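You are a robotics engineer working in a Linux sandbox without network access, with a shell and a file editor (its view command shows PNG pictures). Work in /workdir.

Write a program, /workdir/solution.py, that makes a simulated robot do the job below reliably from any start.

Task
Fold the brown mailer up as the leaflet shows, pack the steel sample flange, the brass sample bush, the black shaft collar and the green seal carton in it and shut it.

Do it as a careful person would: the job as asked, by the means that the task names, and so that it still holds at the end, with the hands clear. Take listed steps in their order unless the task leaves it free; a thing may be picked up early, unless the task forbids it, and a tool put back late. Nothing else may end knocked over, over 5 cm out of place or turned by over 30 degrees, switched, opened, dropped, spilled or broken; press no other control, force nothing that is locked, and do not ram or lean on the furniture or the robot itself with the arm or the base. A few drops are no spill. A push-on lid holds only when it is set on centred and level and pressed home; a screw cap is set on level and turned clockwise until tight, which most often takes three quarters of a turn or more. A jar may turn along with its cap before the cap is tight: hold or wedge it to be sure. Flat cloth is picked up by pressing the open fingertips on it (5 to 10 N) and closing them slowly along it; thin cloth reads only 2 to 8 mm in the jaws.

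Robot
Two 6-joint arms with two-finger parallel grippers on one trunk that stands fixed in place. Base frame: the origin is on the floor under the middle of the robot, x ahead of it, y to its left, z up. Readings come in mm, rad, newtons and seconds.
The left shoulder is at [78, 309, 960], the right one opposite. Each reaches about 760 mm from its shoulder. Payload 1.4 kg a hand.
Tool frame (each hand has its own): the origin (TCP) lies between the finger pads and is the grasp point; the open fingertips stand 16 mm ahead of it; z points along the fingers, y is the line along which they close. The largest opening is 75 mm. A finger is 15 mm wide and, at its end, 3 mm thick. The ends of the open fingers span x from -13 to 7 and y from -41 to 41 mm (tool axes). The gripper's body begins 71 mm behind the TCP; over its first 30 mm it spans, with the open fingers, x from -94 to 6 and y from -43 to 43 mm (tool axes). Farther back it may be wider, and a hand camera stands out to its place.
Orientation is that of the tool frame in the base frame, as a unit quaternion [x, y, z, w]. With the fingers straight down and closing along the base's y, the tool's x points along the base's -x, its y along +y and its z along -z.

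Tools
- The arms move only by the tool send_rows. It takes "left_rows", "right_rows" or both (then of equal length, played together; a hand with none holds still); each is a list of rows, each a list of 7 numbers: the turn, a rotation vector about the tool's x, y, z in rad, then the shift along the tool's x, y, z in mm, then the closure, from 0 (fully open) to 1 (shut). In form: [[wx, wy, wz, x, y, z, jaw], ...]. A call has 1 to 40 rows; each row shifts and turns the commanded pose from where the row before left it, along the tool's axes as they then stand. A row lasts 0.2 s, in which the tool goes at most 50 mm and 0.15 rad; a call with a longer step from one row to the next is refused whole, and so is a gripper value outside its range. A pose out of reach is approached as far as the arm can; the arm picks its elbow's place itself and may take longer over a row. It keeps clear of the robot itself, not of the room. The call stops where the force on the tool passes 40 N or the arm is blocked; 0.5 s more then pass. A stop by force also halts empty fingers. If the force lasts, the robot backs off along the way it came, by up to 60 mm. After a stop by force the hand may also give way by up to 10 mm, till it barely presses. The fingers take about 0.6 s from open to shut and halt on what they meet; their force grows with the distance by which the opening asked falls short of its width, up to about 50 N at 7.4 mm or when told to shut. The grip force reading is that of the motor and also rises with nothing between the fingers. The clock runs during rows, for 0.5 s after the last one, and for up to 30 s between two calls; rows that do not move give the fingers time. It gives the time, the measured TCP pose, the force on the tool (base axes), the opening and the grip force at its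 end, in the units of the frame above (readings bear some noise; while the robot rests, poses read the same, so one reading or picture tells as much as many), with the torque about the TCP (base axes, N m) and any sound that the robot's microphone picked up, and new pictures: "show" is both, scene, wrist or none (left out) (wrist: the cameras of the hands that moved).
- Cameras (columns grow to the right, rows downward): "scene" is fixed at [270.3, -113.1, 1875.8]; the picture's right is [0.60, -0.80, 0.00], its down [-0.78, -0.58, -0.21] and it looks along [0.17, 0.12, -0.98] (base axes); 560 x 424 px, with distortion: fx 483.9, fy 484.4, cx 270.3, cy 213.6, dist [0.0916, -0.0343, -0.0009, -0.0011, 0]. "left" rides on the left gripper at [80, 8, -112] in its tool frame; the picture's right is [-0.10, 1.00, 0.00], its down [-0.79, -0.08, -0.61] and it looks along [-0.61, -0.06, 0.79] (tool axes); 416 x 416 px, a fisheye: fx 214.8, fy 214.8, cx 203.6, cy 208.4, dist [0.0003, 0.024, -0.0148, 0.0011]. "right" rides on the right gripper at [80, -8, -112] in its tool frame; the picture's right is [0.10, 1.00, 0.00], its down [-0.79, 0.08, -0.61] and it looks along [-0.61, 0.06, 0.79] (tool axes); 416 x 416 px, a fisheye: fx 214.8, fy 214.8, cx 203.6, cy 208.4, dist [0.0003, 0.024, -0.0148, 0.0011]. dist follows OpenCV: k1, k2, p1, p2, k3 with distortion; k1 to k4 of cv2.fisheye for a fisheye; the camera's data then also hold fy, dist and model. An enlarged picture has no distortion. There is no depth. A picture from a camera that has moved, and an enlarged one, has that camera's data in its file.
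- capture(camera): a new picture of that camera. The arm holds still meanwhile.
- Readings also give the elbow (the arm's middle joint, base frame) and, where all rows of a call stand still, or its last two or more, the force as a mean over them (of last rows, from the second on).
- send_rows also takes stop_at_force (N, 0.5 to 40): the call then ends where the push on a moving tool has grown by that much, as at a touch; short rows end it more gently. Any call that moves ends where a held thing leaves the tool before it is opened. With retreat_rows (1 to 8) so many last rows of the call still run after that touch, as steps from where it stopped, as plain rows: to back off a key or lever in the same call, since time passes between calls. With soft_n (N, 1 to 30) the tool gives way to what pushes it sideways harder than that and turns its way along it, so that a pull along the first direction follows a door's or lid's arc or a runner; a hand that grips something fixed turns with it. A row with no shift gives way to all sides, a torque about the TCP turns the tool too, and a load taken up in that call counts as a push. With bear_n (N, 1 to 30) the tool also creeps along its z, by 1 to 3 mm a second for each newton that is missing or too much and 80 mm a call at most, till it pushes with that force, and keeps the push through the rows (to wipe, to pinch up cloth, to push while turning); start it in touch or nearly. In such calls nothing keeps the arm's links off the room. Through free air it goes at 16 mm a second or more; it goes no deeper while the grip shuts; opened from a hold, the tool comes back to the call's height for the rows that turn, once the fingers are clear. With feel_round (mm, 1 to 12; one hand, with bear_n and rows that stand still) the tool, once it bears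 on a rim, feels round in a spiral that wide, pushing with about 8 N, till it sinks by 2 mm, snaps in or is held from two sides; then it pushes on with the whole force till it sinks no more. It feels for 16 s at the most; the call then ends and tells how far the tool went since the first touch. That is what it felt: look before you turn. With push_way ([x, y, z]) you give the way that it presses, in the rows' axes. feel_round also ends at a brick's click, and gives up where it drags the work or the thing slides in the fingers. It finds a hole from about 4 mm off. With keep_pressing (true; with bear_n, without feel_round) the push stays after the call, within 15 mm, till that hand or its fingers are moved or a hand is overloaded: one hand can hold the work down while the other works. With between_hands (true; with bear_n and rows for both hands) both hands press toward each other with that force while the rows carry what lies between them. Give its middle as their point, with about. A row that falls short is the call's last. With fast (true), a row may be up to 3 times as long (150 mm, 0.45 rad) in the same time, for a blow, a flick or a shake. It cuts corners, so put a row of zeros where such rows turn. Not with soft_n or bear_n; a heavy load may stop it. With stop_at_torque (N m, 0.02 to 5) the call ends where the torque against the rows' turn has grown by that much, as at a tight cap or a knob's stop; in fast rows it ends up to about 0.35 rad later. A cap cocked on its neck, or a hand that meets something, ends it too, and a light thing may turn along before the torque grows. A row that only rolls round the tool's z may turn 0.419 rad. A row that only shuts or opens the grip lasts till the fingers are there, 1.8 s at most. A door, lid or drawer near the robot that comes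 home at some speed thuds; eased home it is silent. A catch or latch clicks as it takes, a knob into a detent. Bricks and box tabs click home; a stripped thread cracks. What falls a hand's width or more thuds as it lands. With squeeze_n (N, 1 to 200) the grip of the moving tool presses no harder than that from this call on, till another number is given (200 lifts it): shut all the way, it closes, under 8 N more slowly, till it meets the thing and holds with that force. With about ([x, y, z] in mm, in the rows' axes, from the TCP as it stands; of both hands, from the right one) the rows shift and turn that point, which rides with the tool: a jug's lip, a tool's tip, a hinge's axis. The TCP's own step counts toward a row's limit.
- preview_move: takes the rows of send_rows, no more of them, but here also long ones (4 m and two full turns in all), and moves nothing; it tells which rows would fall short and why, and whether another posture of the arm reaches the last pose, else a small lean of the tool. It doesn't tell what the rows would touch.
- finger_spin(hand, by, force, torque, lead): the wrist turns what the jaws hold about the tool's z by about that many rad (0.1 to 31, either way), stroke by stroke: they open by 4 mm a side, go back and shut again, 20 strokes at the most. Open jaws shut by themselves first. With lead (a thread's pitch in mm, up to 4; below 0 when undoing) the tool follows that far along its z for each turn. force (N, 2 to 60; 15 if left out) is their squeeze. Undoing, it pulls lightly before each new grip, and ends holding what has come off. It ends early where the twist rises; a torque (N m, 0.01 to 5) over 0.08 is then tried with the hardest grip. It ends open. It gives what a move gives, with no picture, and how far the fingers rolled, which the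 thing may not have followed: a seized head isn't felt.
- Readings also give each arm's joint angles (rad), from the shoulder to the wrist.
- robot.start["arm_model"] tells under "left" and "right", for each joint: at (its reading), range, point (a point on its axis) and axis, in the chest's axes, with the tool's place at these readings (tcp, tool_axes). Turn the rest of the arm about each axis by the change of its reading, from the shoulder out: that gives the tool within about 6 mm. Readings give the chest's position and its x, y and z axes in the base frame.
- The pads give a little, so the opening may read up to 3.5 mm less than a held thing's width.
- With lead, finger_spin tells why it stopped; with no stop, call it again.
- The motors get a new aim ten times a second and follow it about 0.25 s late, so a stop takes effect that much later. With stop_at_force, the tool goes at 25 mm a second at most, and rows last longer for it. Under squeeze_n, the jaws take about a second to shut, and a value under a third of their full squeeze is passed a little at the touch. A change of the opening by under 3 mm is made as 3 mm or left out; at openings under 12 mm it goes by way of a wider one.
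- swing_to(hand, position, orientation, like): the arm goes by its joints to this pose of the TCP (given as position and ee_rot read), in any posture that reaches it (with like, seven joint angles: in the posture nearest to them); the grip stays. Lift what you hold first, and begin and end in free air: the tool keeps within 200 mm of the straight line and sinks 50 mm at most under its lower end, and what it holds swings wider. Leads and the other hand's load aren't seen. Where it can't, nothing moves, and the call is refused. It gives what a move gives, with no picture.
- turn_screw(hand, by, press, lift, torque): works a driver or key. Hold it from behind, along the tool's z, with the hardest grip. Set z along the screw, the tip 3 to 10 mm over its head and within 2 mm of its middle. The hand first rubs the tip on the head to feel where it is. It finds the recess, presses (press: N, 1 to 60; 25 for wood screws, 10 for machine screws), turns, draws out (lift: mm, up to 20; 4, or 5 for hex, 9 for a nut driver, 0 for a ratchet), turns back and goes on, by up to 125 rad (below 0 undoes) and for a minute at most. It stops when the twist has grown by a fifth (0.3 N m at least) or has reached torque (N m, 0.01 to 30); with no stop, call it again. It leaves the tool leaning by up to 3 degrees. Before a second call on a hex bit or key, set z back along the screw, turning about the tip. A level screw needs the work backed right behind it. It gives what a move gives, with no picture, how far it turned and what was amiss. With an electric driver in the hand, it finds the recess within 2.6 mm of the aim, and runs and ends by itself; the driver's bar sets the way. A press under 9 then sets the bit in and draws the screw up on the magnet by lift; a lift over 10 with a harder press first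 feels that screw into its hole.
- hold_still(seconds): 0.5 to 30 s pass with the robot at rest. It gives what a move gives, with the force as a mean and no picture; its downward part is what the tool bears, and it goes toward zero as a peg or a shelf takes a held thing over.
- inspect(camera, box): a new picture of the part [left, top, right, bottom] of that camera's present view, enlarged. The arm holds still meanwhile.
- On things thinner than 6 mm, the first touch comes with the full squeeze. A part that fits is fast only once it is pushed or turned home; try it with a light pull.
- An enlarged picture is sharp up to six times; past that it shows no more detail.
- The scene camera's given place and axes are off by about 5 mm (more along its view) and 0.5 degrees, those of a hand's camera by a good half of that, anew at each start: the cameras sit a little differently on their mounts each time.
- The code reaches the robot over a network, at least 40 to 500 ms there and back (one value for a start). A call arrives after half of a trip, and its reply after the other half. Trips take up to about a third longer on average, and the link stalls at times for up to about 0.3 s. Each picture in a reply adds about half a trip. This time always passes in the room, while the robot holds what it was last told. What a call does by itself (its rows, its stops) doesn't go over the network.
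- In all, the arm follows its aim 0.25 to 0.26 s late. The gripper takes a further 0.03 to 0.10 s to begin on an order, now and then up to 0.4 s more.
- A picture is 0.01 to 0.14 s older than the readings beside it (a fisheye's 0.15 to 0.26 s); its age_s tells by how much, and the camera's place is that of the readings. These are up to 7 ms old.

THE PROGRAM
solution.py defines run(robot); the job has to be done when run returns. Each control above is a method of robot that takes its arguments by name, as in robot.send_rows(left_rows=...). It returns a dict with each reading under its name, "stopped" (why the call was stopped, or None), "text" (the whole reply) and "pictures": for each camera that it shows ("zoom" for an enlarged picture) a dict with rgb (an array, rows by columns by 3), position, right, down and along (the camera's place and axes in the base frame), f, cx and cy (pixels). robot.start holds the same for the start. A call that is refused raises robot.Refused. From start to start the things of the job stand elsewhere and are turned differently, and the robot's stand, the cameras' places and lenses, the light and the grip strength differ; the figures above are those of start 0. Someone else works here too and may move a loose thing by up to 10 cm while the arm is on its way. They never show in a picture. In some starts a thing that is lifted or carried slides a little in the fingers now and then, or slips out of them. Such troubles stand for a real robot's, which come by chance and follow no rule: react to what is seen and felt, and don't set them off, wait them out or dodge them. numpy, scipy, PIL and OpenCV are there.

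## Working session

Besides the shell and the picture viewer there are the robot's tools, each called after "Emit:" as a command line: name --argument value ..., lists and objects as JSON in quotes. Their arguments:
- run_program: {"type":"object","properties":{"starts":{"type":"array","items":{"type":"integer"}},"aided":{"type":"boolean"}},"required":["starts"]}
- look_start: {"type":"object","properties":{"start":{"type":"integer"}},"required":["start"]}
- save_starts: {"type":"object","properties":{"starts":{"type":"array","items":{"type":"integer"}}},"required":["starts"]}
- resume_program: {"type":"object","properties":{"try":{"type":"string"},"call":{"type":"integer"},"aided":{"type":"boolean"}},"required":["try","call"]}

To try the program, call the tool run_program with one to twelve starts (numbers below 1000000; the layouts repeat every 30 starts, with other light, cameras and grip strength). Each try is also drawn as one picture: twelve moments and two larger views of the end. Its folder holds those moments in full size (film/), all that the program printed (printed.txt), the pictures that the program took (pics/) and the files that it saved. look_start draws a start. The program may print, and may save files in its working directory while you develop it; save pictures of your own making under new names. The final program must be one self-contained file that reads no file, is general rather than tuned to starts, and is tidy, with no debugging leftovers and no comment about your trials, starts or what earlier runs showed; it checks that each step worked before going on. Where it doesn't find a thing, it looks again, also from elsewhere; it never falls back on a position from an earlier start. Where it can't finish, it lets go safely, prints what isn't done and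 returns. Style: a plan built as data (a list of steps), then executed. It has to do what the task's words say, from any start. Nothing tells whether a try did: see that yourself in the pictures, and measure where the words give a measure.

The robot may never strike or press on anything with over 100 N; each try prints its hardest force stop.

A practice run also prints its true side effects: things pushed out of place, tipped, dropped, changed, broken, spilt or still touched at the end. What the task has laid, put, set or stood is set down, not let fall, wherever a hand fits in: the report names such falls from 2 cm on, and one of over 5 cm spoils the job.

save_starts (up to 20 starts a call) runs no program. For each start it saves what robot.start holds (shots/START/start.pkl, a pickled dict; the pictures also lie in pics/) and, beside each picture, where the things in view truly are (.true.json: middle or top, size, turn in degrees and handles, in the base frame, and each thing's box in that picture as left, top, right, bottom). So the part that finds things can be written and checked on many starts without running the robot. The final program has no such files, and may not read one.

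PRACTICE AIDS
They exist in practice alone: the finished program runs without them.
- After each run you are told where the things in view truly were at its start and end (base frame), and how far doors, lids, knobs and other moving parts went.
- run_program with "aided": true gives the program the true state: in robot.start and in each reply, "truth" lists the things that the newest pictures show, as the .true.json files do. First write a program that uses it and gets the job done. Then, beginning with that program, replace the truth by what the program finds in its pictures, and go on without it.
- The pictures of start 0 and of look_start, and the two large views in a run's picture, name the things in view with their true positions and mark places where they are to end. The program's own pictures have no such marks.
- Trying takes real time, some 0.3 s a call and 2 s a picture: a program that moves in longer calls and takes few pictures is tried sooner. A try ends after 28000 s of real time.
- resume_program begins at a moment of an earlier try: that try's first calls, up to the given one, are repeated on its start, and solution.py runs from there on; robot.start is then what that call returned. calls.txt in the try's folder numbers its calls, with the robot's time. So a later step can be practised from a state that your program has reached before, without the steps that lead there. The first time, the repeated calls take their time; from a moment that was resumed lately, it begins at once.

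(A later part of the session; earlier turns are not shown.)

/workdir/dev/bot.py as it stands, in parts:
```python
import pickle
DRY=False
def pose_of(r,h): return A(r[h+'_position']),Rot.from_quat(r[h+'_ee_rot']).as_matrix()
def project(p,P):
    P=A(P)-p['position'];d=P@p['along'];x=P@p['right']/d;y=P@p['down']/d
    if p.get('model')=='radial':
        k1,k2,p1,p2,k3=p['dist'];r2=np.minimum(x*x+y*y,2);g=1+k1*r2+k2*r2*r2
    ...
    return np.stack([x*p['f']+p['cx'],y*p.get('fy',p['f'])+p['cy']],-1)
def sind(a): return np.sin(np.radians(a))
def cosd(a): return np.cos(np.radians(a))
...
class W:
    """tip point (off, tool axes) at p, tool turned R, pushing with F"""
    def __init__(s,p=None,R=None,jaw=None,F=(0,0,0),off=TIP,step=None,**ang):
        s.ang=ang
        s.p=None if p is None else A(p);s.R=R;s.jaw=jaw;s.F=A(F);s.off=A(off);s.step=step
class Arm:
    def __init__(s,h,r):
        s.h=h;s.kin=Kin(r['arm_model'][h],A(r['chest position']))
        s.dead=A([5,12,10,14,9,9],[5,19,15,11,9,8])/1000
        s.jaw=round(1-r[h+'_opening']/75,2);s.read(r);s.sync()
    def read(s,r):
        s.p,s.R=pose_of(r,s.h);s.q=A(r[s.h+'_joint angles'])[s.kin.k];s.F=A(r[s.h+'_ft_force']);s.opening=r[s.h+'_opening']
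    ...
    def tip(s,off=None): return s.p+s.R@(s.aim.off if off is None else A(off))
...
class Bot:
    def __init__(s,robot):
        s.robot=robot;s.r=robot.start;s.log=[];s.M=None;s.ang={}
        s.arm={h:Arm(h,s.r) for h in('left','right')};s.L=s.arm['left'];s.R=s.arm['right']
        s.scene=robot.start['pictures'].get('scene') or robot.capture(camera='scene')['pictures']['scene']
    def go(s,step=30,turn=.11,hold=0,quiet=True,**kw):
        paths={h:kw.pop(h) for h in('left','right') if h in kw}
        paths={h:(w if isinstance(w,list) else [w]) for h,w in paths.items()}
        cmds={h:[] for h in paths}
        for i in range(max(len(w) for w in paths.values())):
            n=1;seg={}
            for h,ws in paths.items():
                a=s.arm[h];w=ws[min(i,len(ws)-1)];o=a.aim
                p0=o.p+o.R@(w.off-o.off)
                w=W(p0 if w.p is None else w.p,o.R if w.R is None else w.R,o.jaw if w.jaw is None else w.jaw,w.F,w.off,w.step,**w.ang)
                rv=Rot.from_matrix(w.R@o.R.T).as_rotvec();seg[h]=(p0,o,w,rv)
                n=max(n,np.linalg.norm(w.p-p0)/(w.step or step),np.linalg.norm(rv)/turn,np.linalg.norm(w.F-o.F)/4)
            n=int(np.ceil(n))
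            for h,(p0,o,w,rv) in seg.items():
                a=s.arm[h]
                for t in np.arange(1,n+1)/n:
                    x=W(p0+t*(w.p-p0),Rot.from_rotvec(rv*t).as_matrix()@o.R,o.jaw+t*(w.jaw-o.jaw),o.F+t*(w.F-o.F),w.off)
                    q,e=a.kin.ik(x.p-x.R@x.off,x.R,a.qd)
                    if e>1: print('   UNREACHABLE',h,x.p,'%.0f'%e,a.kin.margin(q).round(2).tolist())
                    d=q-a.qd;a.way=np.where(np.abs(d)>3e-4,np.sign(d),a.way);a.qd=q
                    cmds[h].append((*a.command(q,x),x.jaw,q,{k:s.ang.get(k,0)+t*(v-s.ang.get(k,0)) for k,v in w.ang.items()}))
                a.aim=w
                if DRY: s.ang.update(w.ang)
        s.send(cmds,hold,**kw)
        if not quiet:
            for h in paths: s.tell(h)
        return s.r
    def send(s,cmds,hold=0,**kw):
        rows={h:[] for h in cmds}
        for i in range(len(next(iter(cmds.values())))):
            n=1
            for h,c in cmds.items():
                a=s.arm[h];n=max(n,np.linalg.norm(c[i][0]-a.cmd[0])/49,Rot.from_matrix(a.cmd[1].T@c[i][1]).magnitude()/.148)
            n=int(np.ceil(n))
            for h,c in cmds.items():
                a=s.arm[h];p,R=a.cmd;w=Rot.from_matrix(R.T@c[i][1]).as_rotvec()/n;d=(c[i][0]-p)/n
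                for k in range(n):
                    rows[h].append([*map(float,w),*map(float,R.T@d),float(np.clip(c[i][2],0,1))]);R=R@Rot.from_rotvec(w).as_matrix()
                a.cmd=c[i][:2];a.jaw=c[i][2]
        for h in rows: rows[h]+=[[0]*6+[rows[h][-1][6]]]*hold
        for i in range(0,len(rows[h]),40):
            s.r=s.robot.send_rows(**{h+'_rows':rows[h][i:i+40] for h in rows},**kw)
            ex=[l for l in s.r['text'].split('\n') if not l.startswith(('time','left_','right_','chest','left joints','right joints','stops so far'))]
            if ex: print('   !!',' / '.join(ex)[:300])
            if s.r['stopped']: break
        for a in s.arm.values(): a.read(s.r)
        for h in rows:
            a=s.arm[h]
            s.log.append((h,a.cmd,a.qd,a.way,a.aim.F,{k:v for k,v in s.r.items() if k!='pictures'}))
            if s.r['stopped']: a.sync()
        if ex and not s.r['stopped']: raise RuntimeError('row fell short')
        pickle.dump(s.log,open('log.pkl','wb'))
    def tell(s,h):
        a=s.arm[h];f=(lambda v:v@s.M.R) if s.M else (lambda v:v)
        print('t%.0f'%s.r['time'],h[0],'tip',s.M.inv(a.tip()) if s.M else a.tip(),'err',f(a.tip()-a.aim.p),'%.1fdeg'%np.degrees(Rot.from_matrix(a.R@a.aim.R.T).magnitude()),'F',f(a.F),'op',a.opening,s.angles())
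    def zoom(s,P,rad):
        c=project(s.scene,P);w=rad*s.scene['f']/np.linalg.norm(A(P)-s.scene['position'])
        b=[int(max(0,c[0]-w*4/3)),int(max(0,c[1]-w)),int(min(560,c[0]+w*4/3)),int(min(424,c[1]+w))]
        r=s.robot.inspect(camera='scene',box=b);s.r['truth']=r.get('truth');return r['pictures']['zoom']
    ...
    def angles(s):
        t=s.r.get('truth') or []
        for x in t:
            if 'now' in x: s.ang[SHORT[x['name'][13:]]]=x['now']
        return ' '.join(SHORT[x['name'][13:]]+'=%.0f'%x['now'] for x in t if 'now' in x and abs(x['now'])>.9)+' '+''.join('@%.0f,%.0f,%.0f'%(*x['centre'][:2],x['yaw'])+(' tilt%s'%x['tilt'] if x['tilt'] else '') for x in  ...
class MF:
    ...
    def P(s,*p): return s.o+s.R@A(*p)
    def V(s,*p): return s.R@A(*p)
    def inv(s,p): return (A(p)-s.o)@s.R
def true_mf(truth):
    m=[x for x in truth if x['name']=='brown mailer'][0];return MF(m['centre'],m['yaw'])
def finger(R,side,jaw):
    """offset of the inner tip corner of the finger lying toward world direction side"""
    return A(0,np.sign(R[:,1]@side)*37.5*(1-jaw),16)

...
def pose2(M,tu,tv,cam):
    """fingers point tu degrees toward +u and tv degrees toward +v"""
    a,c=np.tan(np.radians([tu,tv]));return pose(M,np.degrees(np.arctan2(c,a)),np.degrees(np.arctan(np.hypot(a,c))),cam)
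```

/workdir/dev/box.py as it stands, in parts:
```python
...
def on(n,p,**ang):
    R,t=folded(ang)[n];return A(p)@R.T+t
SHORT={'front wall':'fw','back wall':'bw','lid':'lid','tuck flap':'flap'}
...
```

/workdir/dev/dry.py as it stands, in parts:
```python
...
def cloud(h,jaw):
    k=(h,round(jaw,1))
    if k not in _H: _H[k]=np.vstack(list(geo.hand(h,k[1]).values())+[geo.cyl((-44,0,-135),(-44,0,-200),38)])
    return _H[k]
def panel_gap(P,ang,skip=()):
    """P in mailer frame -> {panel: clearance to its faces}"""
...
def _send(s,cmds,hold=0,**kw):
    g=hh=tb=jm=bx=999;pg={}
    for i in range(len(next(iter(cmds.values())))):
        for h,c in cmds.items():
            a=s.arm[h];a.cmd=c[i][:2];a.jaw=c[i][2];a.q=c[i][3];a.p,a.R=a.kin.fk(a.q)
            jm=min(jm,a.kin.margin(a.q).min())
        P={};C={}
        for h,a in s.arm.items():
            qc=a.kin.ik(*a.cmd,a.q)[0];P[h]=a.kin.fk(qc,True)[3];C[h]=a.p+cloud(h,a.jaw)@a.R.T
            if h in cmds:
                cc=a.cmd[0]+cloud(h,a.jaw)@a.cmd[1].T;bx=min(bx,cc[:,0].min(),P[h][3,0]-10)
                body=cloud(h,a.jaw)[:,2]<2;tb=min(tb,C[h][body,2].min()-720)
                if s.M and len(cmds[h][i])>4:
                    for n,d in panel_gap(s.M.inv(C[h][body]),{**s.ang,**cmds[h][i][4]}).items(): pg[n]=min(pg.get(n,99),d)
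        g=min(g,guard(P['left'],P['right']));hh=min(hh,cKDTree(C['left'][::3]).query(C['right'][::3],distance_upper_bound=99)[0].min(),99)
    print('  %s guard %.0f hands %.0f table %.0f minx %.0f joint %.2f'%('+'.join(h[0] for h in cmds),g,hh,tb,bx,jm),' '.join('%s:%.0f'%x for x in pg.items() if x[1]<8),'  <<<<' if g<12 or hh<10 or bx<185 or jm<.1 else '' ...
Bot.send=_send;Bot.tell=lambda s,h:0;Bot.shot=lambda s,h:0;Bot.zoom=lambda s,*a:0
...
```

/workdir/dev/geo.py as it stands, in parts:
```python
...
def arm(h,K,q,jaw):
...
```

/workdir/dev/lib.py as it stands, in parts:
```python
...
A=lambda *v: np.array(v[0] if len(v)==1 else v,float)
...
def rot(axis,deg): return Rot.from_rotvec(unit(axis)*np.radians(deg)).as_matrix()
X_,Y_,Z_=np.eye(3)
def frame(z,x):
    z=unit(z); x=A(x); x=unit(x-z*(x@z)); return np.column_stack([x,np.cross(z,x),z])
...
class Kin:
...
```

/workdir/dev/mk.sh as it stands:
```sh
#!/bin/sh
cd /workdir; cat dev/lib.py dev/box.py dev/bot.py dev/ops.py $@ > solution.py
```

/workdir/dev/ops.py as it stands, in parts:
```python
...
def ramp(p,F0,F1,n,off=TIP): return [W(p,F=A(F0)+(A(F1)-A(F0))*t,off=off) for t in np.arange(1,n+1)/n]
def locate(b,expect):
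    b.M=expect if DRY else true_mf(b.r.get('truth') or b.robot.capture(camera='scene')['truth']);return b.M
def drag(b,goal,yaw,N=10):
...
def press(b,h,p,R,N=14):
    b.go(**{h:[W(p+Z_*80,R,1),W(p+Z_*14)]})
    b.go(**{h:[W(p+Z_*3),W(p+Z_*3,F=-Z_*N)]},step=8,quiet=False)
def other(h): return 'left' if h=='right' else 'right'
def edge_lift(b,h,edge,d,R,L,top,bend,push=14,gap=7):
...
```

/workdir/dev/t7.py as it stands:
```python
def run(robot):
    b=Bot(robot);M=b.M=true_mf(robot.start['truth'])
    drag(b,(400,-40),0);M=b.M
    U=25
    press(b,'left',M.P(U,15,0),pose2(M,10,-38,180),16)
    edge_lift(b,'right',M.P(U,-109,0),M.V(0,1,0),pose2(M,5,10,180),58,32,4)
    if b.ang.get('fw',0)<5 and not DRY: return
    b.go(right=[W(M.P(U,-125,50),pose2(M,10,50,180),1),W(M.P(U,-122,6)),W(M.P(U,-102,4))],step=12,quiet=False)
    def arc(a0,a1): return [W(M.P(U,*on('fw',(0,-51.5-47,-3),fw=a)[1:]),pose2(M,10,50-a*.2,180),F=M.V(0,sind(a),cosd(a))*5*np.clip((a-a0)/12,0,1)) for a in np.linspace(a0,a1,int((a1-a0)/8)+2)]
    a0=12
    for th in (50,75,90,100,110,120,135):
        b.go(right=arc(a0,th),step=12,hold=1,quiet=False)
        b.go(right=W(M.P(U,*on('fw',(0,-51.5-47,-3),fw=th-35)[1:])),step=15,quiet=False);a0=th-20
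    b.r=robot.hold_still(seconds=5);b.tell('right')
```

```bash
cd /workdir
cat > dev/log.sh <<'E'
#!/bin/sh
d=$(ls -dt /workdir/runs/*${1}* | head -1); echo $d; cat $d/log.txt | tail -n ${2:-200}
E
python3 - <<'E'
s=open('/workdir/dev/bot.py').read()
s=s.replace("DRY=False\n","DRY=False\ndef say(*a):\n    if DRY: print(*a)\n    else: print(*a,file=open('log.txt','a'))\n",1)
s=s.replace("print('t%.0f'","say('t%.0f'").replace("print('   !!'","say('   !!'").replace("print('   UNREACH","say('   UNREACH")
s=s.replace("s.M.inv(a.tip()) if s.M else a.tip(),'err',f(a.tip()-a.aim.p),'%.1fdeg'%np.degrees(Rot.from_matrix(a.R@a.aim.R.T).magnitude()),'F',f(a.F),'op',a.opening,s.angles())","n3(s.M.inv(a.tip()) if s.M else a.tip()),'e',n3(f(a.tip()-a.aim.p)),'F',n3(f(a.F)),'op%.0f'%a.opening if a.opening>1 else '',s.angles())")
s=s.replace("def sind(a)","def n3(v): return ','.join('%.0f'%x for x in v)\ndef sind(a)",1)
s=s.replace("            for h in paths: s.tell(h)","            for h in list(paths)[:1]: s.tell(h)")
s=s.replace("abs(x['now'])>.9","abs(x['now'])>1.9")
open('/workdir/dev/bot.py','w').write(s)
s=open('/workdir/dev/ops.py').read()
s=s.replace("print(","say(")
open('/workdir/dev/ops.py','w').write(s)
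s=open('/workdir/dev/t7.py').read()
s=s.replace("58,32,4)","58,48,6)").replace("get('fw',0)<5","get('fw',0)<15").replace("a0=12","a0=25").replace("cosd(a))*5*","cosd(a))*7*").replace("W(M.P(U,-122,6)),W(M.P(U,-102,4))","W(M.P(U,-120,12))")
open('/workdir/dev/t7.py','w').write(s)
E
python3 dev/dry.py dev/t7.py | tail -19 | head -6; sh dev/mk.sh dev/t7.py
```

```text
  r guard 138 hands 52 table 13 minx 318 joint 1.01  
  l+r guard 67 hands 43 table 10 minx 284 joint 1.02 base:7 
  l+r guard 69 hands 28 table 10 minx 287 joint 0.88 base:7 
  l+r guard 82 hands 28 table 10 minx 283 joint 0.82 base:7 
  r guard 167 hands 58 table 16 minx 314 joint 0.67  
  r guard 200 hands 99 table 18 minx 316 joint 0.70  
```

Emit:
run_program --starts '[14]' --aided true

```text
start 14: the program ran to its end; ended at 70 s after 29 calls; force stops 0; side effects: sample box is still touched; picture: runs/020_start14/film.png
truly, at the start (base frame, mm): brown mailer middle [414.0, -15.0, 721.0], turned -84.0 degrees; steel sample flange middle [363.0, 288.0, 729.0], turned -167.0 degrees; brown mailer inside top [418.0, -15.0, 723.0], turned -84.0 degrees; brass sample bush middle [500.0, 265.0, 730.0], turned 93.0 degrees; black shaft collar middle [505.0, -233.0, 729.0], turned 64.0 degrees; green seal carton middle [566.0, -346.0, 729.0], turned -19.0 degrees; brown mailer left front ear middle [324.0, 89.0, 721.0], turned to -0.0 degrees (shut 90.0, open 0.0); brown mailer left outer wall middle [402.0, 107.0, 721.0], turned to -0.0 degrees (shut 90.0, open 0.0); brown mailer left wall top middle [398.0, 139.0, 721.0], turned to -0.0 degrees (shut 90.0, open 0.0); brown mailer left inner wall middle [395.0, 170.0, 721.0], turned to -0.0 degrees (shut 90.0, open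 0.0); brown mailer front wall middle [334.0, -23.0, 721.0], turned to 0.0 degrees (shut 90.0, open 0.0); brown mailer left back ear middle [481.0, 105.0, 721.0], turned to 0.0 degrees (shut 90.0, open 0.0); brown mailer back wall middle [494.0, -7.0, 721.0], turned to -0.0 degrees (shut 90.0, open 0.0); brown mailer right front ear middle [347.0, -135.0, 721.0], turned to -0.0 degrees (shut 90.0, open 0.0); brown mailer left lid wing middle [563.0, 104.0, 721.0], turned to 0.0 degrees (shut 90.0, open 0.0); brown mailer right outer wall middle [427.0, -137.0, 721.0], turned to -0.0 degrees (shut 90.0, open 0.0)
truly, at the end (base frame, mm): brown mailer middle [388.0, -37.0, 721.0], turned -10.0 degrees; steel sample flange middle [363.0, 288.0, 729.0], turned -167.0 degrees; brown mailer inside top [389.0, -33.0, 723.0], turned -10.0 degrees; brass sample bush middle [500.0, 265.0, 730.0], turned 93.0 degrees; black shaft collar middle [513.0, -239.0, 729.0], turned 55.0 degrees; green seal carton middle [566.0, -346.0, 729.0], turned -19.0 degrees; brown mailer front wall middle [374.0, -111.0, 737.0], turned to 33.1 degrees (shut 90.0, open 0.0); brown mailer back wall middle [402.0, 43.0, 721.0], turned to 0.0 degrees (shut 90.0, open 0.0); brown mailer right outer wall middle [508.0, -59.0, 722.0], turned to 0.1 degrees (shut 90.0, open 0.0); brown mailer right front ear middle [485.0, -130.0, 737.0], turned to 0.3 degrees (shut 90.0, open 0.0); brown mailer right back ear middle [513.0, 21.0, 722.0], turned to 0.5 degrees (shut 90.0, open 0.0); brown mailer right wall top middle [540.0, -65.0, 722.0], turned to 0.1 degrees (shut 90.0, open 0.0); brown mailer lid middle [417.0, 120.0, 722.0], turned to -0.0 degrees (shut 90.0, open 0.0); brown mailer left front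 ear middle [264.0, -90.0, 737.0], turned to 0.5 degrees (shut 90.0, open 0.0); brown mailer left back ear middle [292.0, 61.0, 722.0], turned to 0.5 degrees (shut 90.0, open 0.0); brown mailer left outer wall middle [267.0, -15.0, 722.0], turned to 0.0 degrees (shut 90.0, open 0.0)
truly, parts that move: brown mailer left front ear turns from 90 (shut) to 0 (open) degrees: -0 at the start, -0 to 0.5 on the way, 0.5 at the end; brown mailer left outer wall turns from 90 (shut) to 0 (open) degrees: -0 at the start, -0 to 0.1 on the way, 0 at the end; brown mailer left wall top turns from 90 (shut) to 0 (open) degrees: -0 at the start, -0 to -0 on the way, -0 at the end; brown mailer left inner wall turns from 90 (shut) to 0 (open) degrees: -0 at the start, -0 to -0 on the way, -0 at the end; brown mailer front wall turns from 90 (shut) to 0 (open) degrees: 0 at the start, 0 to 59.6 on the way, 33.1 at the end; brown mailer left back ear turns from 90 (shut) to 0 (open) degrees: 0 at the start, 0 to 0.5 on the way, 0.5 at the end; brown mailer back wall turns from 90 (shut) to 0 (open) degrees: -0 at the start, -0 to -0 on the way, 0 at the end; brown mailer right front ear turns from 90 (shut) to 0 (open) degrees: -0 at the start, -0 to 0.3 on the way, 0.3 at the end
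```

```bash
sh /workdir/dev/log.sh
```

```text
/workdir/runs/020_start14
t9 l tip -109,-20,2 e -2,-10,-1 F -1,-0,10   @388,-35,-47
   want [399.3 -36.1] -42.0 got [388. -35.] -47.0
t18 l tip -123,66,2 e -8,-3,-1 F -3,1,10   @387,-36,-10
   want [400. -40.] 0.0 got [387. -36.] -10.0
t24 l tip 25,16,1 e -0,1,-2 F -3,3,18   @388,-37,-10
t29 l tip 24,15,2 e -1,-0,-1 F -2,8,18   @388,-37,-10
t32 l tip 24,15,2 e -1,-0,-1 F -1,8,16  fw=60 @388,-37,-10
t35 l tip 25,16,1 e -0,1,-2 F -0,2,18  fw=45 @388,-37,-10
t38 r tip 29,-121,13 e 4,-1,1 F -1,-0,2  fw=45 @388,-37,-10
t40 r tip 33,-58,63 e 8,27,29 F -0,0,-2  fw=45 @388,-37,-10
t42 r tip 26,-90,15 e 1,8,6 F -1,1,1  fw=21 @388,-37,-10
t44 r tip 32,-36,72 e 7,32,26 F 0,-1,-1  fw=33 @388,-37,-10
t46 r tip 25,-88,29 e -0,3,0 F 0,-0,-1  fw=33 @388,-37,-10
t48 r tip 30,-26,71 e 5,30,22 F -1,-1,0  fw=33 @388,-37,-10
t50 r tip 26,-79,38 e 1,3,1 F 1,1,0  fw=33 @388,-37,-10
t52 r tip 28,-16,66 e 3,32,17 F -1,-1,1  fw=33 @388,-37,-10
t53 r tip 26,-72,42 e 1,4,-0 F 1,2,-1  fw=33 @388,-37,-10
t56 r tip 27,-13,59 e 2,26,12 F 1,-1,0  fw=33 @388,-37,-10
t57 r tip 25,-63,48 e 0,5,2 F 1,1,-1  fw=33 @388,-37,-10
t59 r tip 23,-9,51 e -2,23,7 F -2,-0,0  fw=33 @388,-37,-10
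t60 r tip 21,-58,50 e -4,2,2 F 0,1,0  fw=33 @388,-37,-10
t63 r tip 21,-8,36 e -4,13,-2 F -1,-1,1  fw=33 @388,-37,-10
t64 r tip 23,-49,48 e -2,-1,-1 F 2,2,-2  fw=33 @388,-37,-10
t70 r tip 23,-49,48 e -2,-1,-1 F 2,2,-2  fw=33 @388,-37,-10
```

```bash
cd /workdir
cat > dev/t8.py <<'E'
def front_grip(b,a0,tops):
    M=b.M;U=40
    def at(a,r,jaw=None,N=0): return W(M.P(U,*on('fw',(0,-51.5-r,1.5),fw=a)[1:]),M.R@rot(X_,90-a)@frame((0,0,-1),(-1,0,0)),jaw,F=-Z_*N,fw=a)
    b.go(right=[at(a0,85,.55),at(a0,28)],step=20,quiet=False)
    b.go(right=at(a0,28,1),hold=3,quiet=False)
    for t in tops:
        b.go(right=[at(a,28,1,5) for a in np.linspace(a0,t,5)],quiet=False,hold=1);a0=t
    b.go(right=at(a0-15,28,1,2),quiet=False)
    b.go(right=at(a0-15,28,.7),hold=2,quiet=False)
    b.go(right=at(a0-15,90),quiet=False)
def run(robot):
    b=Bot(robot);M=b.M=true_mf(robot.start['truth'])
    drag(b,(400,-40),8);M=b.M
    U=25
    press(b,'left',M.P(U,15,0),pose2(M,10,-38,180),16)
    edge_lift(b,'right',M.P(U,-109,0),M.V(0,1,0),pose2(M,5,10,180),58,48,6)
    if b.ang.get('fw',0)<15 and not DRY: return
    b.go(left=[W(b.L.tip()),W(b.L.tip()+Z_*50),W(M.P(0,200,80))])
    front_grip(b,b.ang.get('fw',45),(75,90,103))
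    M=locate(b,M)
    press(b,'right',M.P(0,0,0),pose2(M,10,20,180),16)
    edge_lift(b,'left',M.P(0,260.5,0),M.V(0,-1,0),pose2(M,5,-10,180),51.5,38,5.5)
    R=pose2(M,10,-50,180)
    b.go(left=[W(M.P(0,280,50),R,1),W(M.P(0,275,8)),W(M.P(0,250,6))],step=12,quiet=False)
    fl=b.ang.get('flap',25)
    def arc(a0,a1): return [W(M.P(*on('flap',(0,240,-3),bw=a,lid=10*k,flap=fl)),F=M.V(0,-sind(a),cosd(a))*2.2*k,bw=a,lid=10*k) for a in np.linspace(a0,a1,int((a1-a0)/8)+2) for k in [np.clip(a/15,0,1)]]
    a0=0
    for th in (20,45,70,85,95):
        b.go(left=arc(a0,th),step=20,hold=1,quiet=False);a0=th
    b.go(left=W(M.P(0,140,200)),quiet=False)
    b.zoom(M.P(0,30,50),220);b.tell('left')
E
python3 dev/dry.py dev/t8.py | tail -28; sh dev/mk.sh dev/t8.py
```

```text
  r guard 141 hands 56 table 27 minx 324 joint 0.78  
  r guard 138 hands 52 table 13 minx 332 joint 0.93  
  l+r guard 65 hands 43 table 10 minx 267 joint 0.95 base:7 
  l+r guard 63 hands 28 table 10 minx 274 joint 0.82 base:7 
  l+r guard 78 hands 28 table 10 minx 264 joint 0.75 base:7 
  l guard 102 hands 43 table 10 minx 247 joint 0.81 base:7 
  r guard 317 hands 99 table 17 minx 340 joint 0.64  
  r guard 384 hands 99 table 28 minx 366 joint 0.75 fw:-1 
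  r guard 300 hands 99 table 28 minx 357 joint 0.72 fw:-1 
  r guard 247 hands 99 table 42 minx 352 joint 0.56 fw:-1 
  r guard 199 hands 99 table 42 minx 348 joint 0.36 fw:-1 
  r guard 225 hands 99 table 43 minx 353 joint 0.45 fw:-1 
  r guard 264 hands 99 table 44 minx 357 joint 0.59  
  r guard 265 hands 99 table 65 minx 358 joint 0.41  
  r guard 249 hands 99 table 25 minx 289 joint 0.57 fw:5 
  r guard 249 hands 99 table 14 minx 265 joint 1.24 fw:-1 
  l guard 217 hands 99 table 27 minx 255 joint 0.85  
  l guard 215 hands 99 table 13 minx 254 joint 0.96  
  l+r guard 157 hands 99 table 13 minx 261 joint 0.96 fw:-1 
  l+r guard 151 hands 99 table 14 minx 267 joint 0.98 fw:-1 
  l+r guard 163 hands 99 table 14 minx 260 joint 0.99 fw:-1 
  l guard 243 hands 99 table 10 minx 237 joint 0.66  
  l guard 292 hands 99 table 15 minx 244 joint 0.67 flap:4 
  l guard 242 hands 99 table 98 minx 256 joint 0.69 flap:-1 
  l guard 173 hands 99 table 158 minx 261 joint 0.75 flap:-1 
  l guard 128 hands 59 table 189 minx 273 joint 0.86 flap:-1 
  l guard 96 hands 28 table 186 minx 279 joint 0.93 flap:-1 
  l guard 130 hands 54 table 190 minx 255 joint 0.78  
```

```bash
cd /workdir; python3 - <<'E'
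s=open('/workdir/dev/dry.py').read()
s=s.replace("""                if s.M and len(cmds[h][i])>4:
                    for n,d in panel_gap(s.M.inv(C[h][body]),{**s.ang,**cmds[h][i][4]}).items(): pg[n]=min(pg.get(n,99),d)
""","""            ang=dict(s.ang)
            for c in cmds.values(): ang.update(c[i][4])
            if s.M:
                for n,d in panel_gap(s.M.inv(C[h][cloud(h,a.jaw)[:,2]<2]),ang).items(): pg[h[0]+'.'+n]=min(pg.get(h[0]+'.'+n,99),d)
""")
s=s.replace("if x[1]<8)","if x[1]<7)")
# annotations are applied after the call
open('/workdir/dev/dry.py','w').write(s)
s=open('/workdir/dev/t8.py').read()
s=s.replace("press(b,'right',M.P(0,0,0),pose2(M,10,20,180),16)","press(b,'right',M.P(0,4,0),pose2(M,10,18,180),16)")
open('/workdir/dev/t8.py','w').write(s)
E
python3 dev/dry.py dev/t8.py | tail -14; sh dev/mk.sh dev/t8.py
```

```text
  r guard 238 hands 99 table 25 minx 288 joint 0.61 r.fw:4 
  r guard 238 hands 99 table 14 minx 264 joint 1.21 r.fw:-0 
  l guard 206 hands 99 table 27 minx 255 joint 0.85 r.fw:-0 
  l guard 204 hands 99 table 13 minx 254 joint 0.96 r.fw:-0 
  l+r guard 146 hands 99 table 13 minx 261 joint 0.96 r.fw:-0 
  l+r guard 140 hands 99 table 14 minx 266 joint 0.98 r.fw:-0 
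  l+r guard 152 hands 99 table 14 minx 260 joint 0.99 r.fw:-0 
  l guard 233 hands 99 table 10 minx 237 joint 0.66 r.fw:-0 
  l guard 281 hands 99 table 15 minx 244 joint 0.67 l.flap:4 r.fw:-0 
  l guard 232 hands 99 table 98 minx 256 joint 0.69 l.flap:-1 r.fw:-0 
  l guard 164 hands 94 table 158 minx 261 joint 0.75 l.flap:-1 r.fw:-0 
  l guard 119 hands 50 table 189 minx 273 joint 0.86 l.flap:-1 r.fw:-0 
  l guard 87 hands 18 table 186 minx 279 joint 0.93 l.flap:-1 r.fw:-0 
  l guard 121 hands 45 table 190 minx 255 joint 0.78 r.fw:-0 
```

Emit:
run_program --starts '[14]' --aided true

```text
start 14: the program crashed; ended at 33 s after 13 calls; force stops 0; side effects: sample box is still touched; picture: runs/021_start14/film.png
truly, at the start (base frame, mm): brown mailer middle [414.0, -15.0, 721.0], turned -84.0 degrees; steel sample flange middle [363.0, 288.0, 729.0], turned -167.0 degrees; brown mailer inside top [418.0, -15.0, 723.0], turned -84.0 degrees; brass sample bush middle [500.0, 265.0, 730.0], turned 93.0 degrees; black shaft collar middle [505.0, -233.0, 729.0], turned 64.0 degrees; green seal carton middle [566.0, -346.0, 729.0], turned -19.0 degrees; brown mailer left front ear middle [324.0, 89.0, 721.0], turned to -0.0 degrees (shut 90.0, open 0.0); brown mailer left outer wall middle [402.0, 107.0, 721.0], turned to -0.0 degrees (shut 90.0, open 0.0); brown mailer left wall top middle [398.0, 139.0, 721.0], turned to -0.0 degrees (shut 90.0, open 0.0); brown mailer left inner wall middle [395.0, 170.0, 721.0], turned to -0.0 degrees (shut 90.0, open 0.0); brown mailer front wall middle [334.0, -23.0, 721.0], turned to 0.0 degrees (shut 90.0, open 0.0); brown mailer left back ear middle [481.0, 105.0, 721.0], turned to 0.0 degrees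 (shut 90.0, open 0.0); brown mailer back wall middle [494.0, -7.0, 721.0], turned to -0.0 degrees (shut 90.0, open 0.0); brown mailer right front ear middle [347.0, -135.0, 721.0], turned to -0.0 degrees (shut 90.0, open 0.0); brown mailer left lid wing middle [563.0, 104.0, 721.0], turned to 0.0 degrees (shut 90.0, open 0.0); brown mailer right outer wall middle [427.0, -137.0, 721.0], turned to -0.0 degrees (shut 90.0, open 0.0)
truly, at the end (base frame, mm): brown mailer middle [404.0, -32.0, 721.0], turned -1.0 degrees; steel sample flange middle [363.0, 288.0, 729.0], turned -167.0 degrees; brown mailer inside top [405.0, -28.0, 723.0], turned -1.0 degrees; brass sample bush middle [500.0, 265.0, 730.0], turned 93.0 degrees; black shaft collar middle [517.0, -241.0, 729.0], turned 48.0 degrees; green seal carton middle [566.0, -346.0, 729.0], turned -19.0 degrees; brown mailer back wall middle [406.0, 49.0, 722.0], turned to 0.1 degrees (shut 90.0, open 0.0); brown mailer front wall middle [403.0, -112.0, 723.0], turned to 2.1 degrees (shut 90.0, open 0.0); brown mailer right outer wall middle [527.0, -35.0, 722.0], turned to 0.8 degrees (shut 90.0, open 0.0); brown mailer right back ear middle [518.0, 45.0, 722.0], turned to 0.6 degrees (shut 90.0, open 0.0); brown mailer right front ear middle [515.0, -113.0, 723.0], turned to 0.3 degrees (shut 90.0, open 0.0); brown mailer right wall top middle [559.0, -35.0, 722.0], turned to 0.0 degrees (shut 90.0, open 0.0); brown mailer lid middle [408.0, 127.0, 722.0], turned to -0.2 degrees (shut 90.0, open 0.0); brown mailer left outer wall middle [282.0, -30.0, 722.0], turned to 0.3 degrees (shut 90.0, open 0.0); brown mailer left back ear middle [294.0, 49.0, 722.0], turned to 0.7 degrees (shut 90.0, open 0.0); brown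 mailer left front ear middle [291.0, -109.0, 723.0], turned to 0.3 degrees (shut 90.0, open 0.0)
truly, parts that move: brown mailer left front ear turns from 90 (shut) to 0 (open) degrees: -0 at the start, -0 to 0.4 on the way, 0.3 at the end; brown mailer left outer wall turns from 90 (shut) to 0 (open) degrees: -0 at the start, -0 to 0.3 on the way, 0.3 at the end; brown mailer left wall top turns from 90 (shut) to 0 (open) degrees: -0 at the start, -0 to -0 on the way, -0 at the end; brown mailer left inner wall turns from 90 (shut) to 0 (open) degrees: -0 at the start, -0 to -0 on the way, -0 at the end; brown mailer front wall turns from 90 (shut) to 0 (open) degrees: 0 at the start, 0 to 2.1 on the way, 2.1 at the end; brown mailer left back ear turns from 90 (shut) to 0 (open) degrees: 0 at the start, 0 to 0.7 on the way, 0.7 at the end; brown mailer back wall turns from 90 (shut) to 0 (open) degrees: -0 at the start, -0.2 to 0.1 on the way, 0.1 at the end; brown mailer right front ear turns from 90 (shut) to 0 (open) degrees: -0 at the start, -0 to 0.3 on the way, 0.3 at the end
Traceback (most recent call last):
  File "solution.py", line 247, in run
    edge_lift(b,'right',M.P(U,-109,0),M.V(0,1,0),pose2(M,5,10,180),58,48,6)
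    ~~~~~~~~~^^^^^^^^^^^^^^^^^^^^^^^^^^^^^^^^^^^^^^^^^^^^^^^^^^^^^^^^^^^^^^
  File "solution.py", line 231, in edge_lift
    g([W(p,off=off),W(p-d*15,off=off),W(p-d*15+Z_*25,off=off)],step=10,quiet=False)
    ~^^^^^^^^^^^^^^^^^^^^^^^^^^^^^^^^^^^^^^^^^^^^^^^^^^^^^^^^^^^^^^^^^^^^^^^^^^^^^^
  File "solution.py", line 220, in <lambda>
    g=lambda w,k=0,**kw:b.go(**{h:w,other(h):brace(k)},**kw)
                        ~~~~^^^^^^^^^^^^^^^^^^^^^^^^^^^^^^^^
  File "solution.py", line 134, in go
    s.send(cmds,hold,**kw)
    ~~~~~~^^^^^^^^^^^^^^^^
  File "solution.py", line 161, in send
    if ex and not s.r['stopped']: raise RuntimeError('row fell short')
                                  ^^^^^^^^^^^^^^^^^^^^^^^^^^^^^^^^^^^^
RuntimeError: row fell short
```

```bash
sh /workdir/dev/log.sh
```

```text
/workdir/runs/021_start14
t9 l tip -108,-26,2 e -2,-10,-1 F -1,0,10   @400,-32,-37
   want [398.5 -38.3] -38.0 got [400. -32.] -37.0
t18 l tip -121,74,2 e -8,-2,-1 F -2,1,10   @404,-33,-1
   want [400. -40.] 8.0 got [404. -33.] -1.0
t24 l tip 25,15,0 e -0,0,-3 F -1,2,17   @404,-33,-1
t29 l tip 24,10,1 e -1,-5,-2 F -0,6,15   @404,-37,-1
t32 l tip 25,12,1 e 0,-3,-2 F -0,7,15  fw=2 @404,-32,-1
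   !! right hand out of reach, approached as far as the arm can: row 1 (row 1: the arm would meet the other arm; short by 16.0 mm and 0.07 rad)
```

```bash
cd /workdir; cat > dev/lp.py <<'E'
import sys,glob,os
for f in('lib','box','bot'): exec(open(f'/workdir/dev/{f}.py').read())
d=sorted(glob.glob('/workdir/runs/'+sys.argv[1]+'*'))[0]
for h,cmd,qd,way,F,r in pickle.load(open(d+'/log.pkl','rb')):
    if h[0]!=sys.argv[2] or not float(sys.argv[3])<=r['time']<=float(sys.argv[4]): continue
    M=true_mf(r['truth']);p,R=pose_of(r,h);j=r[h+'_opening']/2
    print('%.1f'%r['time'],'tips',M.inv(p+R@A(0,j,16)),M.inv(p+R@A(0,-j,16)),'z',np.degrees(R[:,2]@M.R)[:2],'F',A(r[h+'_ft_force'])@M.R,'FF',F@M.R,[ (SHORT[x['name'][13:]],x['now']) for x in r['truth'] if abs(x.get('now',0))>1])
E
python3 dev/lp.py 021 r 26 34; python3 dev/lp.py 020 r 26 34;python3 dev/lp.py 019 r 26 34
```

```text
27.0 tips [ 20.3 -42.3  12.4] [  20.7 -116.1   -0.2] z [4.6 9.6] F [ 0.4 -0.5  5.6] FF [ 0.  0. -2.] []
29.4 tips [ 19.4 -28.9  12.8] [  20.2 -102.8    0. ] z [5.  9.8] F [ -2.  -15.6   6.1] FF [-0. 14. -3.] []
32.2 tips [19.8 30.8 64.5] [ 23.6 -39.3  39.7] z [ 5.7 19.3] F [ 1.1 -6.2 -1.5] FF [ 0.  13.8 -6.4] [('fw', 2.1)]
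27.0 tips [ 22.1 -42.3  12.6] [  22.6 -116.    -0.4] z [4.7 9.9] F [ 1.4 -1.1  4.7] FF [ 0.  0. -2.] []
29.4 tips [ 22.7 -30.2  14.4] [  23.5 -103.8    0.4] z [ 4.7 10.7] F [  1.1 -13.7   4.9] FF [ 0. 14. -3.] []
32.5 tips [22.4 -3.  64.9] [ 24.1 -76.6  50.1] z [ 5.1 11.3] F [ -1.5 -13.2  10.5] FF [-0.  13.8 -6.4] [('fw', 59.6)]
27.1 tips [ 22.  -43.2  12.3] [  22.7 -116.9   -0.5] z [5.  9.8] F [-0.2 -1.1  4.4] FF [ 0.  0. -2.] []
29.5 tips [ 23.4 -30.5  14.6] [  24.3 -104.1    0.3] z [ 4.9 11. ] F [ -0.6 -14.3   2.5] FF [ 0. 14. -3.] []
31.6 tips [ 22.8 -25.8  34. ] [ 24.5 -99.9  22.3] z [5.1 9. ] F [ -1.5 -16.   -0.9] FF [ 0. 14. -4.] [('fw', 21.7)]
```

```bash
cd /workdir; python3 - <<'E'
s=open('/workdir/dev/bot.py').read()
old=s[s.index("    def __init__(s,robot):"):s.index("    def go(s")]
new='''    def __init__(s,robot,prev=None):
        s.robot=robot;s.r=robot.start;s.log=[];s.M=None;s.ang={};s.states={}
        if 'arm_model' not in s.r or (prev and not DRY):
            import glob
            S=pickle.load(open(glob.glob('/workdir/runs/%s*/states.pkl'%prev)[0],'rb'))
            t=max(k for k in S if k<=s.r['time']+.01);s.states={k:v for k,v in S.items() if k<=t}
            arms,M,s.ang,s.scene=pickle.loads(S[t]);s.arm={}
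            for h,(d,kin,aim) in arms.items():
                a=s.arm[h]=Arm.__new__(Arm);a.__dict__.update(d);a.kin=Kin.__new__(Kin);a.kin.__dict__.update(kin);a.aim=W();a.aim.__dict__.update(aim)
            s.M=MF(*M) if M else None
        else:
            s.arm={h:Arm(h,s.r) for h in('left','right')}
            s.scene={k:v for k,v in robot.start['pictures']['scene'].items() if k!='rgb'}
        s.L=s.arm['left'];s.R=s.arm['right']
    def save(s):
        arms={h:({k:v for k,v in a.__dict__.items() if k not in('kin','aim')},a.kin.__dict__,a.aim.__dict__) for h,a in s.arm.items()}
        s.states[s.r['time']]=pickle.dumps((arms,s.M and (s.M.o,s.M.yaw),s.ang,s.scene))
        pickle.dump(s.states,open('states.pkl','wb'));pickle.dump(s.log,open('log.pkl','wb'))
'''
s=s.replace(old,new)
s=s.replace("""        if ex and not s.r['stopped']: raise RuntimeError('row fell short')
        pickle.dump(s.log,open('log.pkl','wb'))""","""        s.angles();s.save()
        if ex and not s.r['stopped'] and 'reach' in ex[0]: raise RuntimeError('row fell short')""")
s=s.replace("for h in list(paths)[:1]: s.tell(h)","for h in ([quiet] if quiet else list(paths)[:1]): s.tell(h)").replace("if not quiet:\n            for h in ([quiet]","if quiet is not True:\n            for h in ([quiet]")
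open('/workdir/dev/bot.py','w').write(s)
s=open('/workdir/dev/ops.py').read()
s=s.replace("g=lambda w,k=0,**kw:b.go(**{h:w,other(h):brace(k)},**kw)","g=lambda w,k=0,quiet=True,**kw:b.go(**{h:w,other(h):brace(k)},quiet=quiet or h,**kw)")
open('/workdir/dev/ops.py','w').write(s)
E
cat > dev/t9.py <<'E'
def run(robot):
    b=Bot(robot);M=b.M=true_mf(robot.start['truth'])
    drag(b,(400,-40),8);M=b.M
    U=25
    press(b,'left',M.P(U,40,0),pose2(M,10,-38,180),20);o=b.L.aim;a=b.R
    def rep(tag):
        if DRY: return
        M=true_mf(b.r['truth']);b.angles();fw=b.ang['fw'];e=A(*M.inv(a.tip())[1:])-on('fw',(0,-109,0),fw=fw)[1:]
        F=a.F@M.R;t=A(cosd(fw),-sind(fw));n=A(sind(fw),cosd(fw))
        say('  %s fw %.1f pen %.1f up %.1f  P %.1f Fn %.1f'%(tag,fw,e@t,e@n,-F[1:]@t,-F[1:]@n))
        return fw
    for push,tu,tv in((14,5,10),(20,5,10),(10,5,10),(14,0,6),(14,5,20),(14,20,10),(14,-10,10),(20,0,20)):
        say(push,tu,tv);M=locate(b,M)
        d=M.V(0,1,0);R=pose2(M,tu,tv,180);off=finger(R,-d,0);p=M.P(U,-115,0)
        g=lambda w,k=0,**kw:b.go(right=w,left=W(o.p,F=A(0,0,o.F[2])-d*k*.4),**kw)
        g([W(p+Z_*30,R,0,off=off),W(p+Z_*10,off=off)])
        g([W(p,off=off),W(p,F=-Z_*3,off=off)],step=8);rep('land')
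        p=a.tip()+d*12
        g(ramp(p,d*3-Z_*5,d*push-Z_*4,4,off),push,hold=1,step=3);rep('push')
        p=a.tip()
        for th in (4,8,12,14,14):
            t=-Z_*sind(th)+d*cosd(th);n=Z_*cosd(th)+d*sind(th)
            g(W(p+d*58*(1-cosd(th))+Z_*58*sind(th),F=t*push+n*(2+5*th/15),off=off),push,step=8)
            if not DRY and (rep('lift')<.5 and th>5): break
        g([W(p,F=d*push*.7,off=off),W(p,off=off),W(p-d*15+Z_*10,off=off)],step=10)
E
python3 dev/dry.py dev/t9.py | grep '<<' ; sh dev/mk.sh dev/t9.py
```

```text
  l+r guard 196 hands 99 table 25 minx 175 joint 0.13    <<<<
```

Emit:
run_program --starts '[14]' --aided true

```text
start 14: the program crashed; ended at 57 s after 27 calls; force stops 0; side effects: sample box is still touched; picture: runs/022_start14/film.png
truly, at the start (base frame, mm): brown mailer middle [414.0, -15.0, 721.0], turned -84.0 degrees; steel sample flange middle [363.0, 288.0, 729.0], turned -167.0 degrees; brown mailer inside top [418.0, -15.0, 723.0], turned -84.0 degrees; brass sample bush middle [500.0, 265.0, 730.0], turned 93.0 degrees; black shaft collar middle [505.0, -233.0, 729.0], turned 64.0 degrees; green seal carton middle [566.0, -346.0, 729.0], turned -19.0 degrees; brown mailer left front ear middle [324.0, 89.0, 721.0], turned to -0.0 degrees (shut 90.0, open 0.0); brown mailer left outer wall middle [402.0, 107.0, 721.0], turned to -0.0 degrees (shut 90.0, open 0.0); brown mailer left wall top middle [398.0, 139.0, 721.0], turned to -0.0 degrees (shut 90.0, open 0.0); brown mailer left inner wall middle [395.0, 170.0, 721.0], turned to -0.0 degrees (shut 90.0, open 0.0); brown mailer front wall middle [334.0, -23.0, 721.0], turned to 0.0 degrees (shut 90.0, open 0.0); brown mailer left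 back ear middle [481.0, 105.0, 721.0], turned to 0.0 degrees (shut 90.0, open 0.0); brown mailer back wall middle [494.0, -7.0, 721.0], turned to -0.0 degrees (shut 90.0, open 0.0); brown mailer right front ear middle [347.0, -135.0, 721.0], turned to -0.0 degrees (shut 90.0, open 0.0); brown mailer left lid wing middle [563.0, 104.0, 721.0], turned to 0.0 degrees (shut 90.0, open 0.0); brown mailer right outer wall middle [427.0, -137.0, 721.0], turned to -0.0 degrees (shut 90.0, open 0.0)
truly, at the end (base frame, mm): brown mailer middle [392.0, -32.0, 721.0], turned -4.0 degrees; steel sample flange middle [363.0, 288.0, 729.0], turned -167.0 degrees; brown mailer inside top [392.0, -28.0, 723.0], turned -4.0 degrees; brass sample bush middle [500.0, 265.0, 730.0], turned 93.0 degrees; black shaft collar middle [514.0, -240.0, 729.0], turned 53.0 degrees; green seal carton middle [566.0, -346.0, 729.0], turned -19.0 degrees; brown mailer back wall middle [398.0, 48.0, 721.0], turned to 0.0 degrees (shut 90.0, open 0.0); brown mailer right back ear middle [510.0, 38.0, 722.0], turned to 0.4 degrees (shut 90.0, open 0.0); brown mailer right outer wall middle [514.0, -42.0, 722.0], turned to 0.1 degrees (shut 90.0, open 0.0); brown mailer front wall middle [386.0, -112.0, 722.0], turned to -0.0 degrees (shut 90.0, open 0.0); brown mailer lid middle [404.0, 127.0, 722.0], turned to 0.0 degrees (shut 90.0, open 0.0); brown mailer right front ear middle [498.0, -120.0, 722.0], turned to 0.3 degrees (shut 90.0, open 0.0); brown mailer right wall top middle [547.0, -44.0, 722.0], turned to 0.1 degrees (shut 90.0, open 0.0); brown mailer left back ear middle [286.0, 55.0, 722.0], turned to 0.4 degrees (shut 90.0, open 0.0); brown mailer left outer wall middle [270.0, -23.0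, 722.0], turned to 0.0 degrees (shut 90.0, open 0.0); brown mailer right inner wall middle [578.0, -47.0, 722.0], turned to -0.0 degrees (shut 90.0, open 0.0)
truly, parts that move: brown mailer left front ear turns from 90 (shut) to 0 (open) degrees: -0 at the start, -0 to 0.4 on the way, 0.4 at the end; brown mailer left outer wall turns from 90 (shut) to 0 (open) degrees: -0 at the start, -0 to 0.1 on the way, 0 at the end; brown mailer left wall top turns from 90 (shut) to 0 (open) degrees: -0 at the start, -0 to -0 on the way, -0 at the end; brown mailer left inner wall turns from 90 (shut) to 0 (open) degrees: -0 at the start, -0 to -0 on the way, -0 at the end; brown mailer front wall turns from 90 (shut) to 0 (open) degrees: 0 at the start, 0 to 14.9 on the way, -0 at the end; brown mailer left back ear turns from 90 (shut) to 0 (open) degrees: 0 at the start, 0 to 0.4 on the way, 0.4 at the end; brown mailer back wall turns from 90 (shut) to 0 (open) degrees: -0 at the start, -0 to 0.2 on the way, 0 at the end; brown mailer right front ear turns from 90 (shut) to 0 (open) degrees: -0 at the start, -0 to 0.3 on the way, 0.3 at the end
Traceback (most recent call last):
  File "solution.py", line 268, in run
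    g(W(p+d*58*(1-cosd(th))+Z_*58*sind(th),F=t*push+n*(2+5*th/15),off=off),push,step=8)
    ~^^^^^^^^^^^^^^^^^^^^^^^^^^^^^^^^^^^^^^^^^^^^^^^^^^^^^^^^^^^^^^^^^^^^^^^^^^^^^^^^^^
  File "solution.py", line 260, in <lambda>
    g=lambda w,k=0,**kw:b.go(right=w,left=W(o.p,F=A(0,0,o.F[2])-d*k*.4),**kw)
                        ~~~~^^^^^^^^^^^^^^^^^^^^^^^^^^^^^^^^^^^^^^^^^^^^^^^^^
  File "solution.py", line 148, in go
    s.send(cmds,hold,**kw)
    ~~~~~~^^^^^^^^^^^^^^^^
  File "solution.py", line 176, in send
    if ex and not s.r['stopped'] and 'reach' in ex[0]: raise RuntimeError('row fell short')
                                                       ^^^^^^^^^^^^^^^^^^^^^^^^^^^^^^^^^^^^
RuntimeError: row fell short
```

```bash
sh /workdir/dev/log.sh
```

```text
/workdir/runs/022_start14
t9 l tip -108,-27,2 e -2,-11,-1 F -1,-0,9   @391,-35,-41
   want [398.5 -38.3] -38.0 got [391. -35.] -41.0
t18 l tip -123,71,2 e -8,-2,-1 F -3,0,10   @392,-36,-4
   want [400. -40.] 8.0 got [392. -36.] -4.0
t24 l tip 25,43,0 e -0,3,-3 F -3,4,22   @392,-36,-4
14 5 10
  land fw 0.2 pen -7.5 up -0.9  P 0.9 Fn -6.7
  push fw -0.0 pen 5.9 up 0.2  P 16.2 Fn -5.7
  lift fw 4.1 pen 6.0 up 1.5  P 13.6 Fn 3.5
  lift fw 10.9 pen 5.3 up 2.4  P 15.1 Fn 5.5
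  lift fw 13.3 pen 4.9 up 2.8  P 14.5 Fn 6.3
  lift fw 14.8 pen 5.2 up 3.2  P 14.5 Fn 5.2
  lift fw 14.9 pen 5.2 up 3.2  P 14.5 Fn 5.5
20 5 10
  land fw -0.0 pen -6.3 up -0.5  P 1.0 Fn -5.5
  push fw -0.0 pen 6.9 up 0.2  P 21.8 Fn -6.4
   !! stopped in row 2 (right hand): the arm was blocked; the commanded pose is now the measured one
  lift fw 1.1 pen -5.5 up 2.0  P 0.1 Fn 0.5
  lift fw 0.2 pen 102.1 up 29.9  P 10.4 Fn 0.4
10 5 10
  land fw -0.0 pen 6.2 up 2.3  P 0.2 Fn -3.8
  push fw -0.0 pen 84.6 up 9.2  P 1.0 Fn 0.1
   !! right hand out of reach, approached as far as the arm can: row 7 (row 7: the arm would meet the other arm; short by 8.0 mm and 0.0 rad)
```

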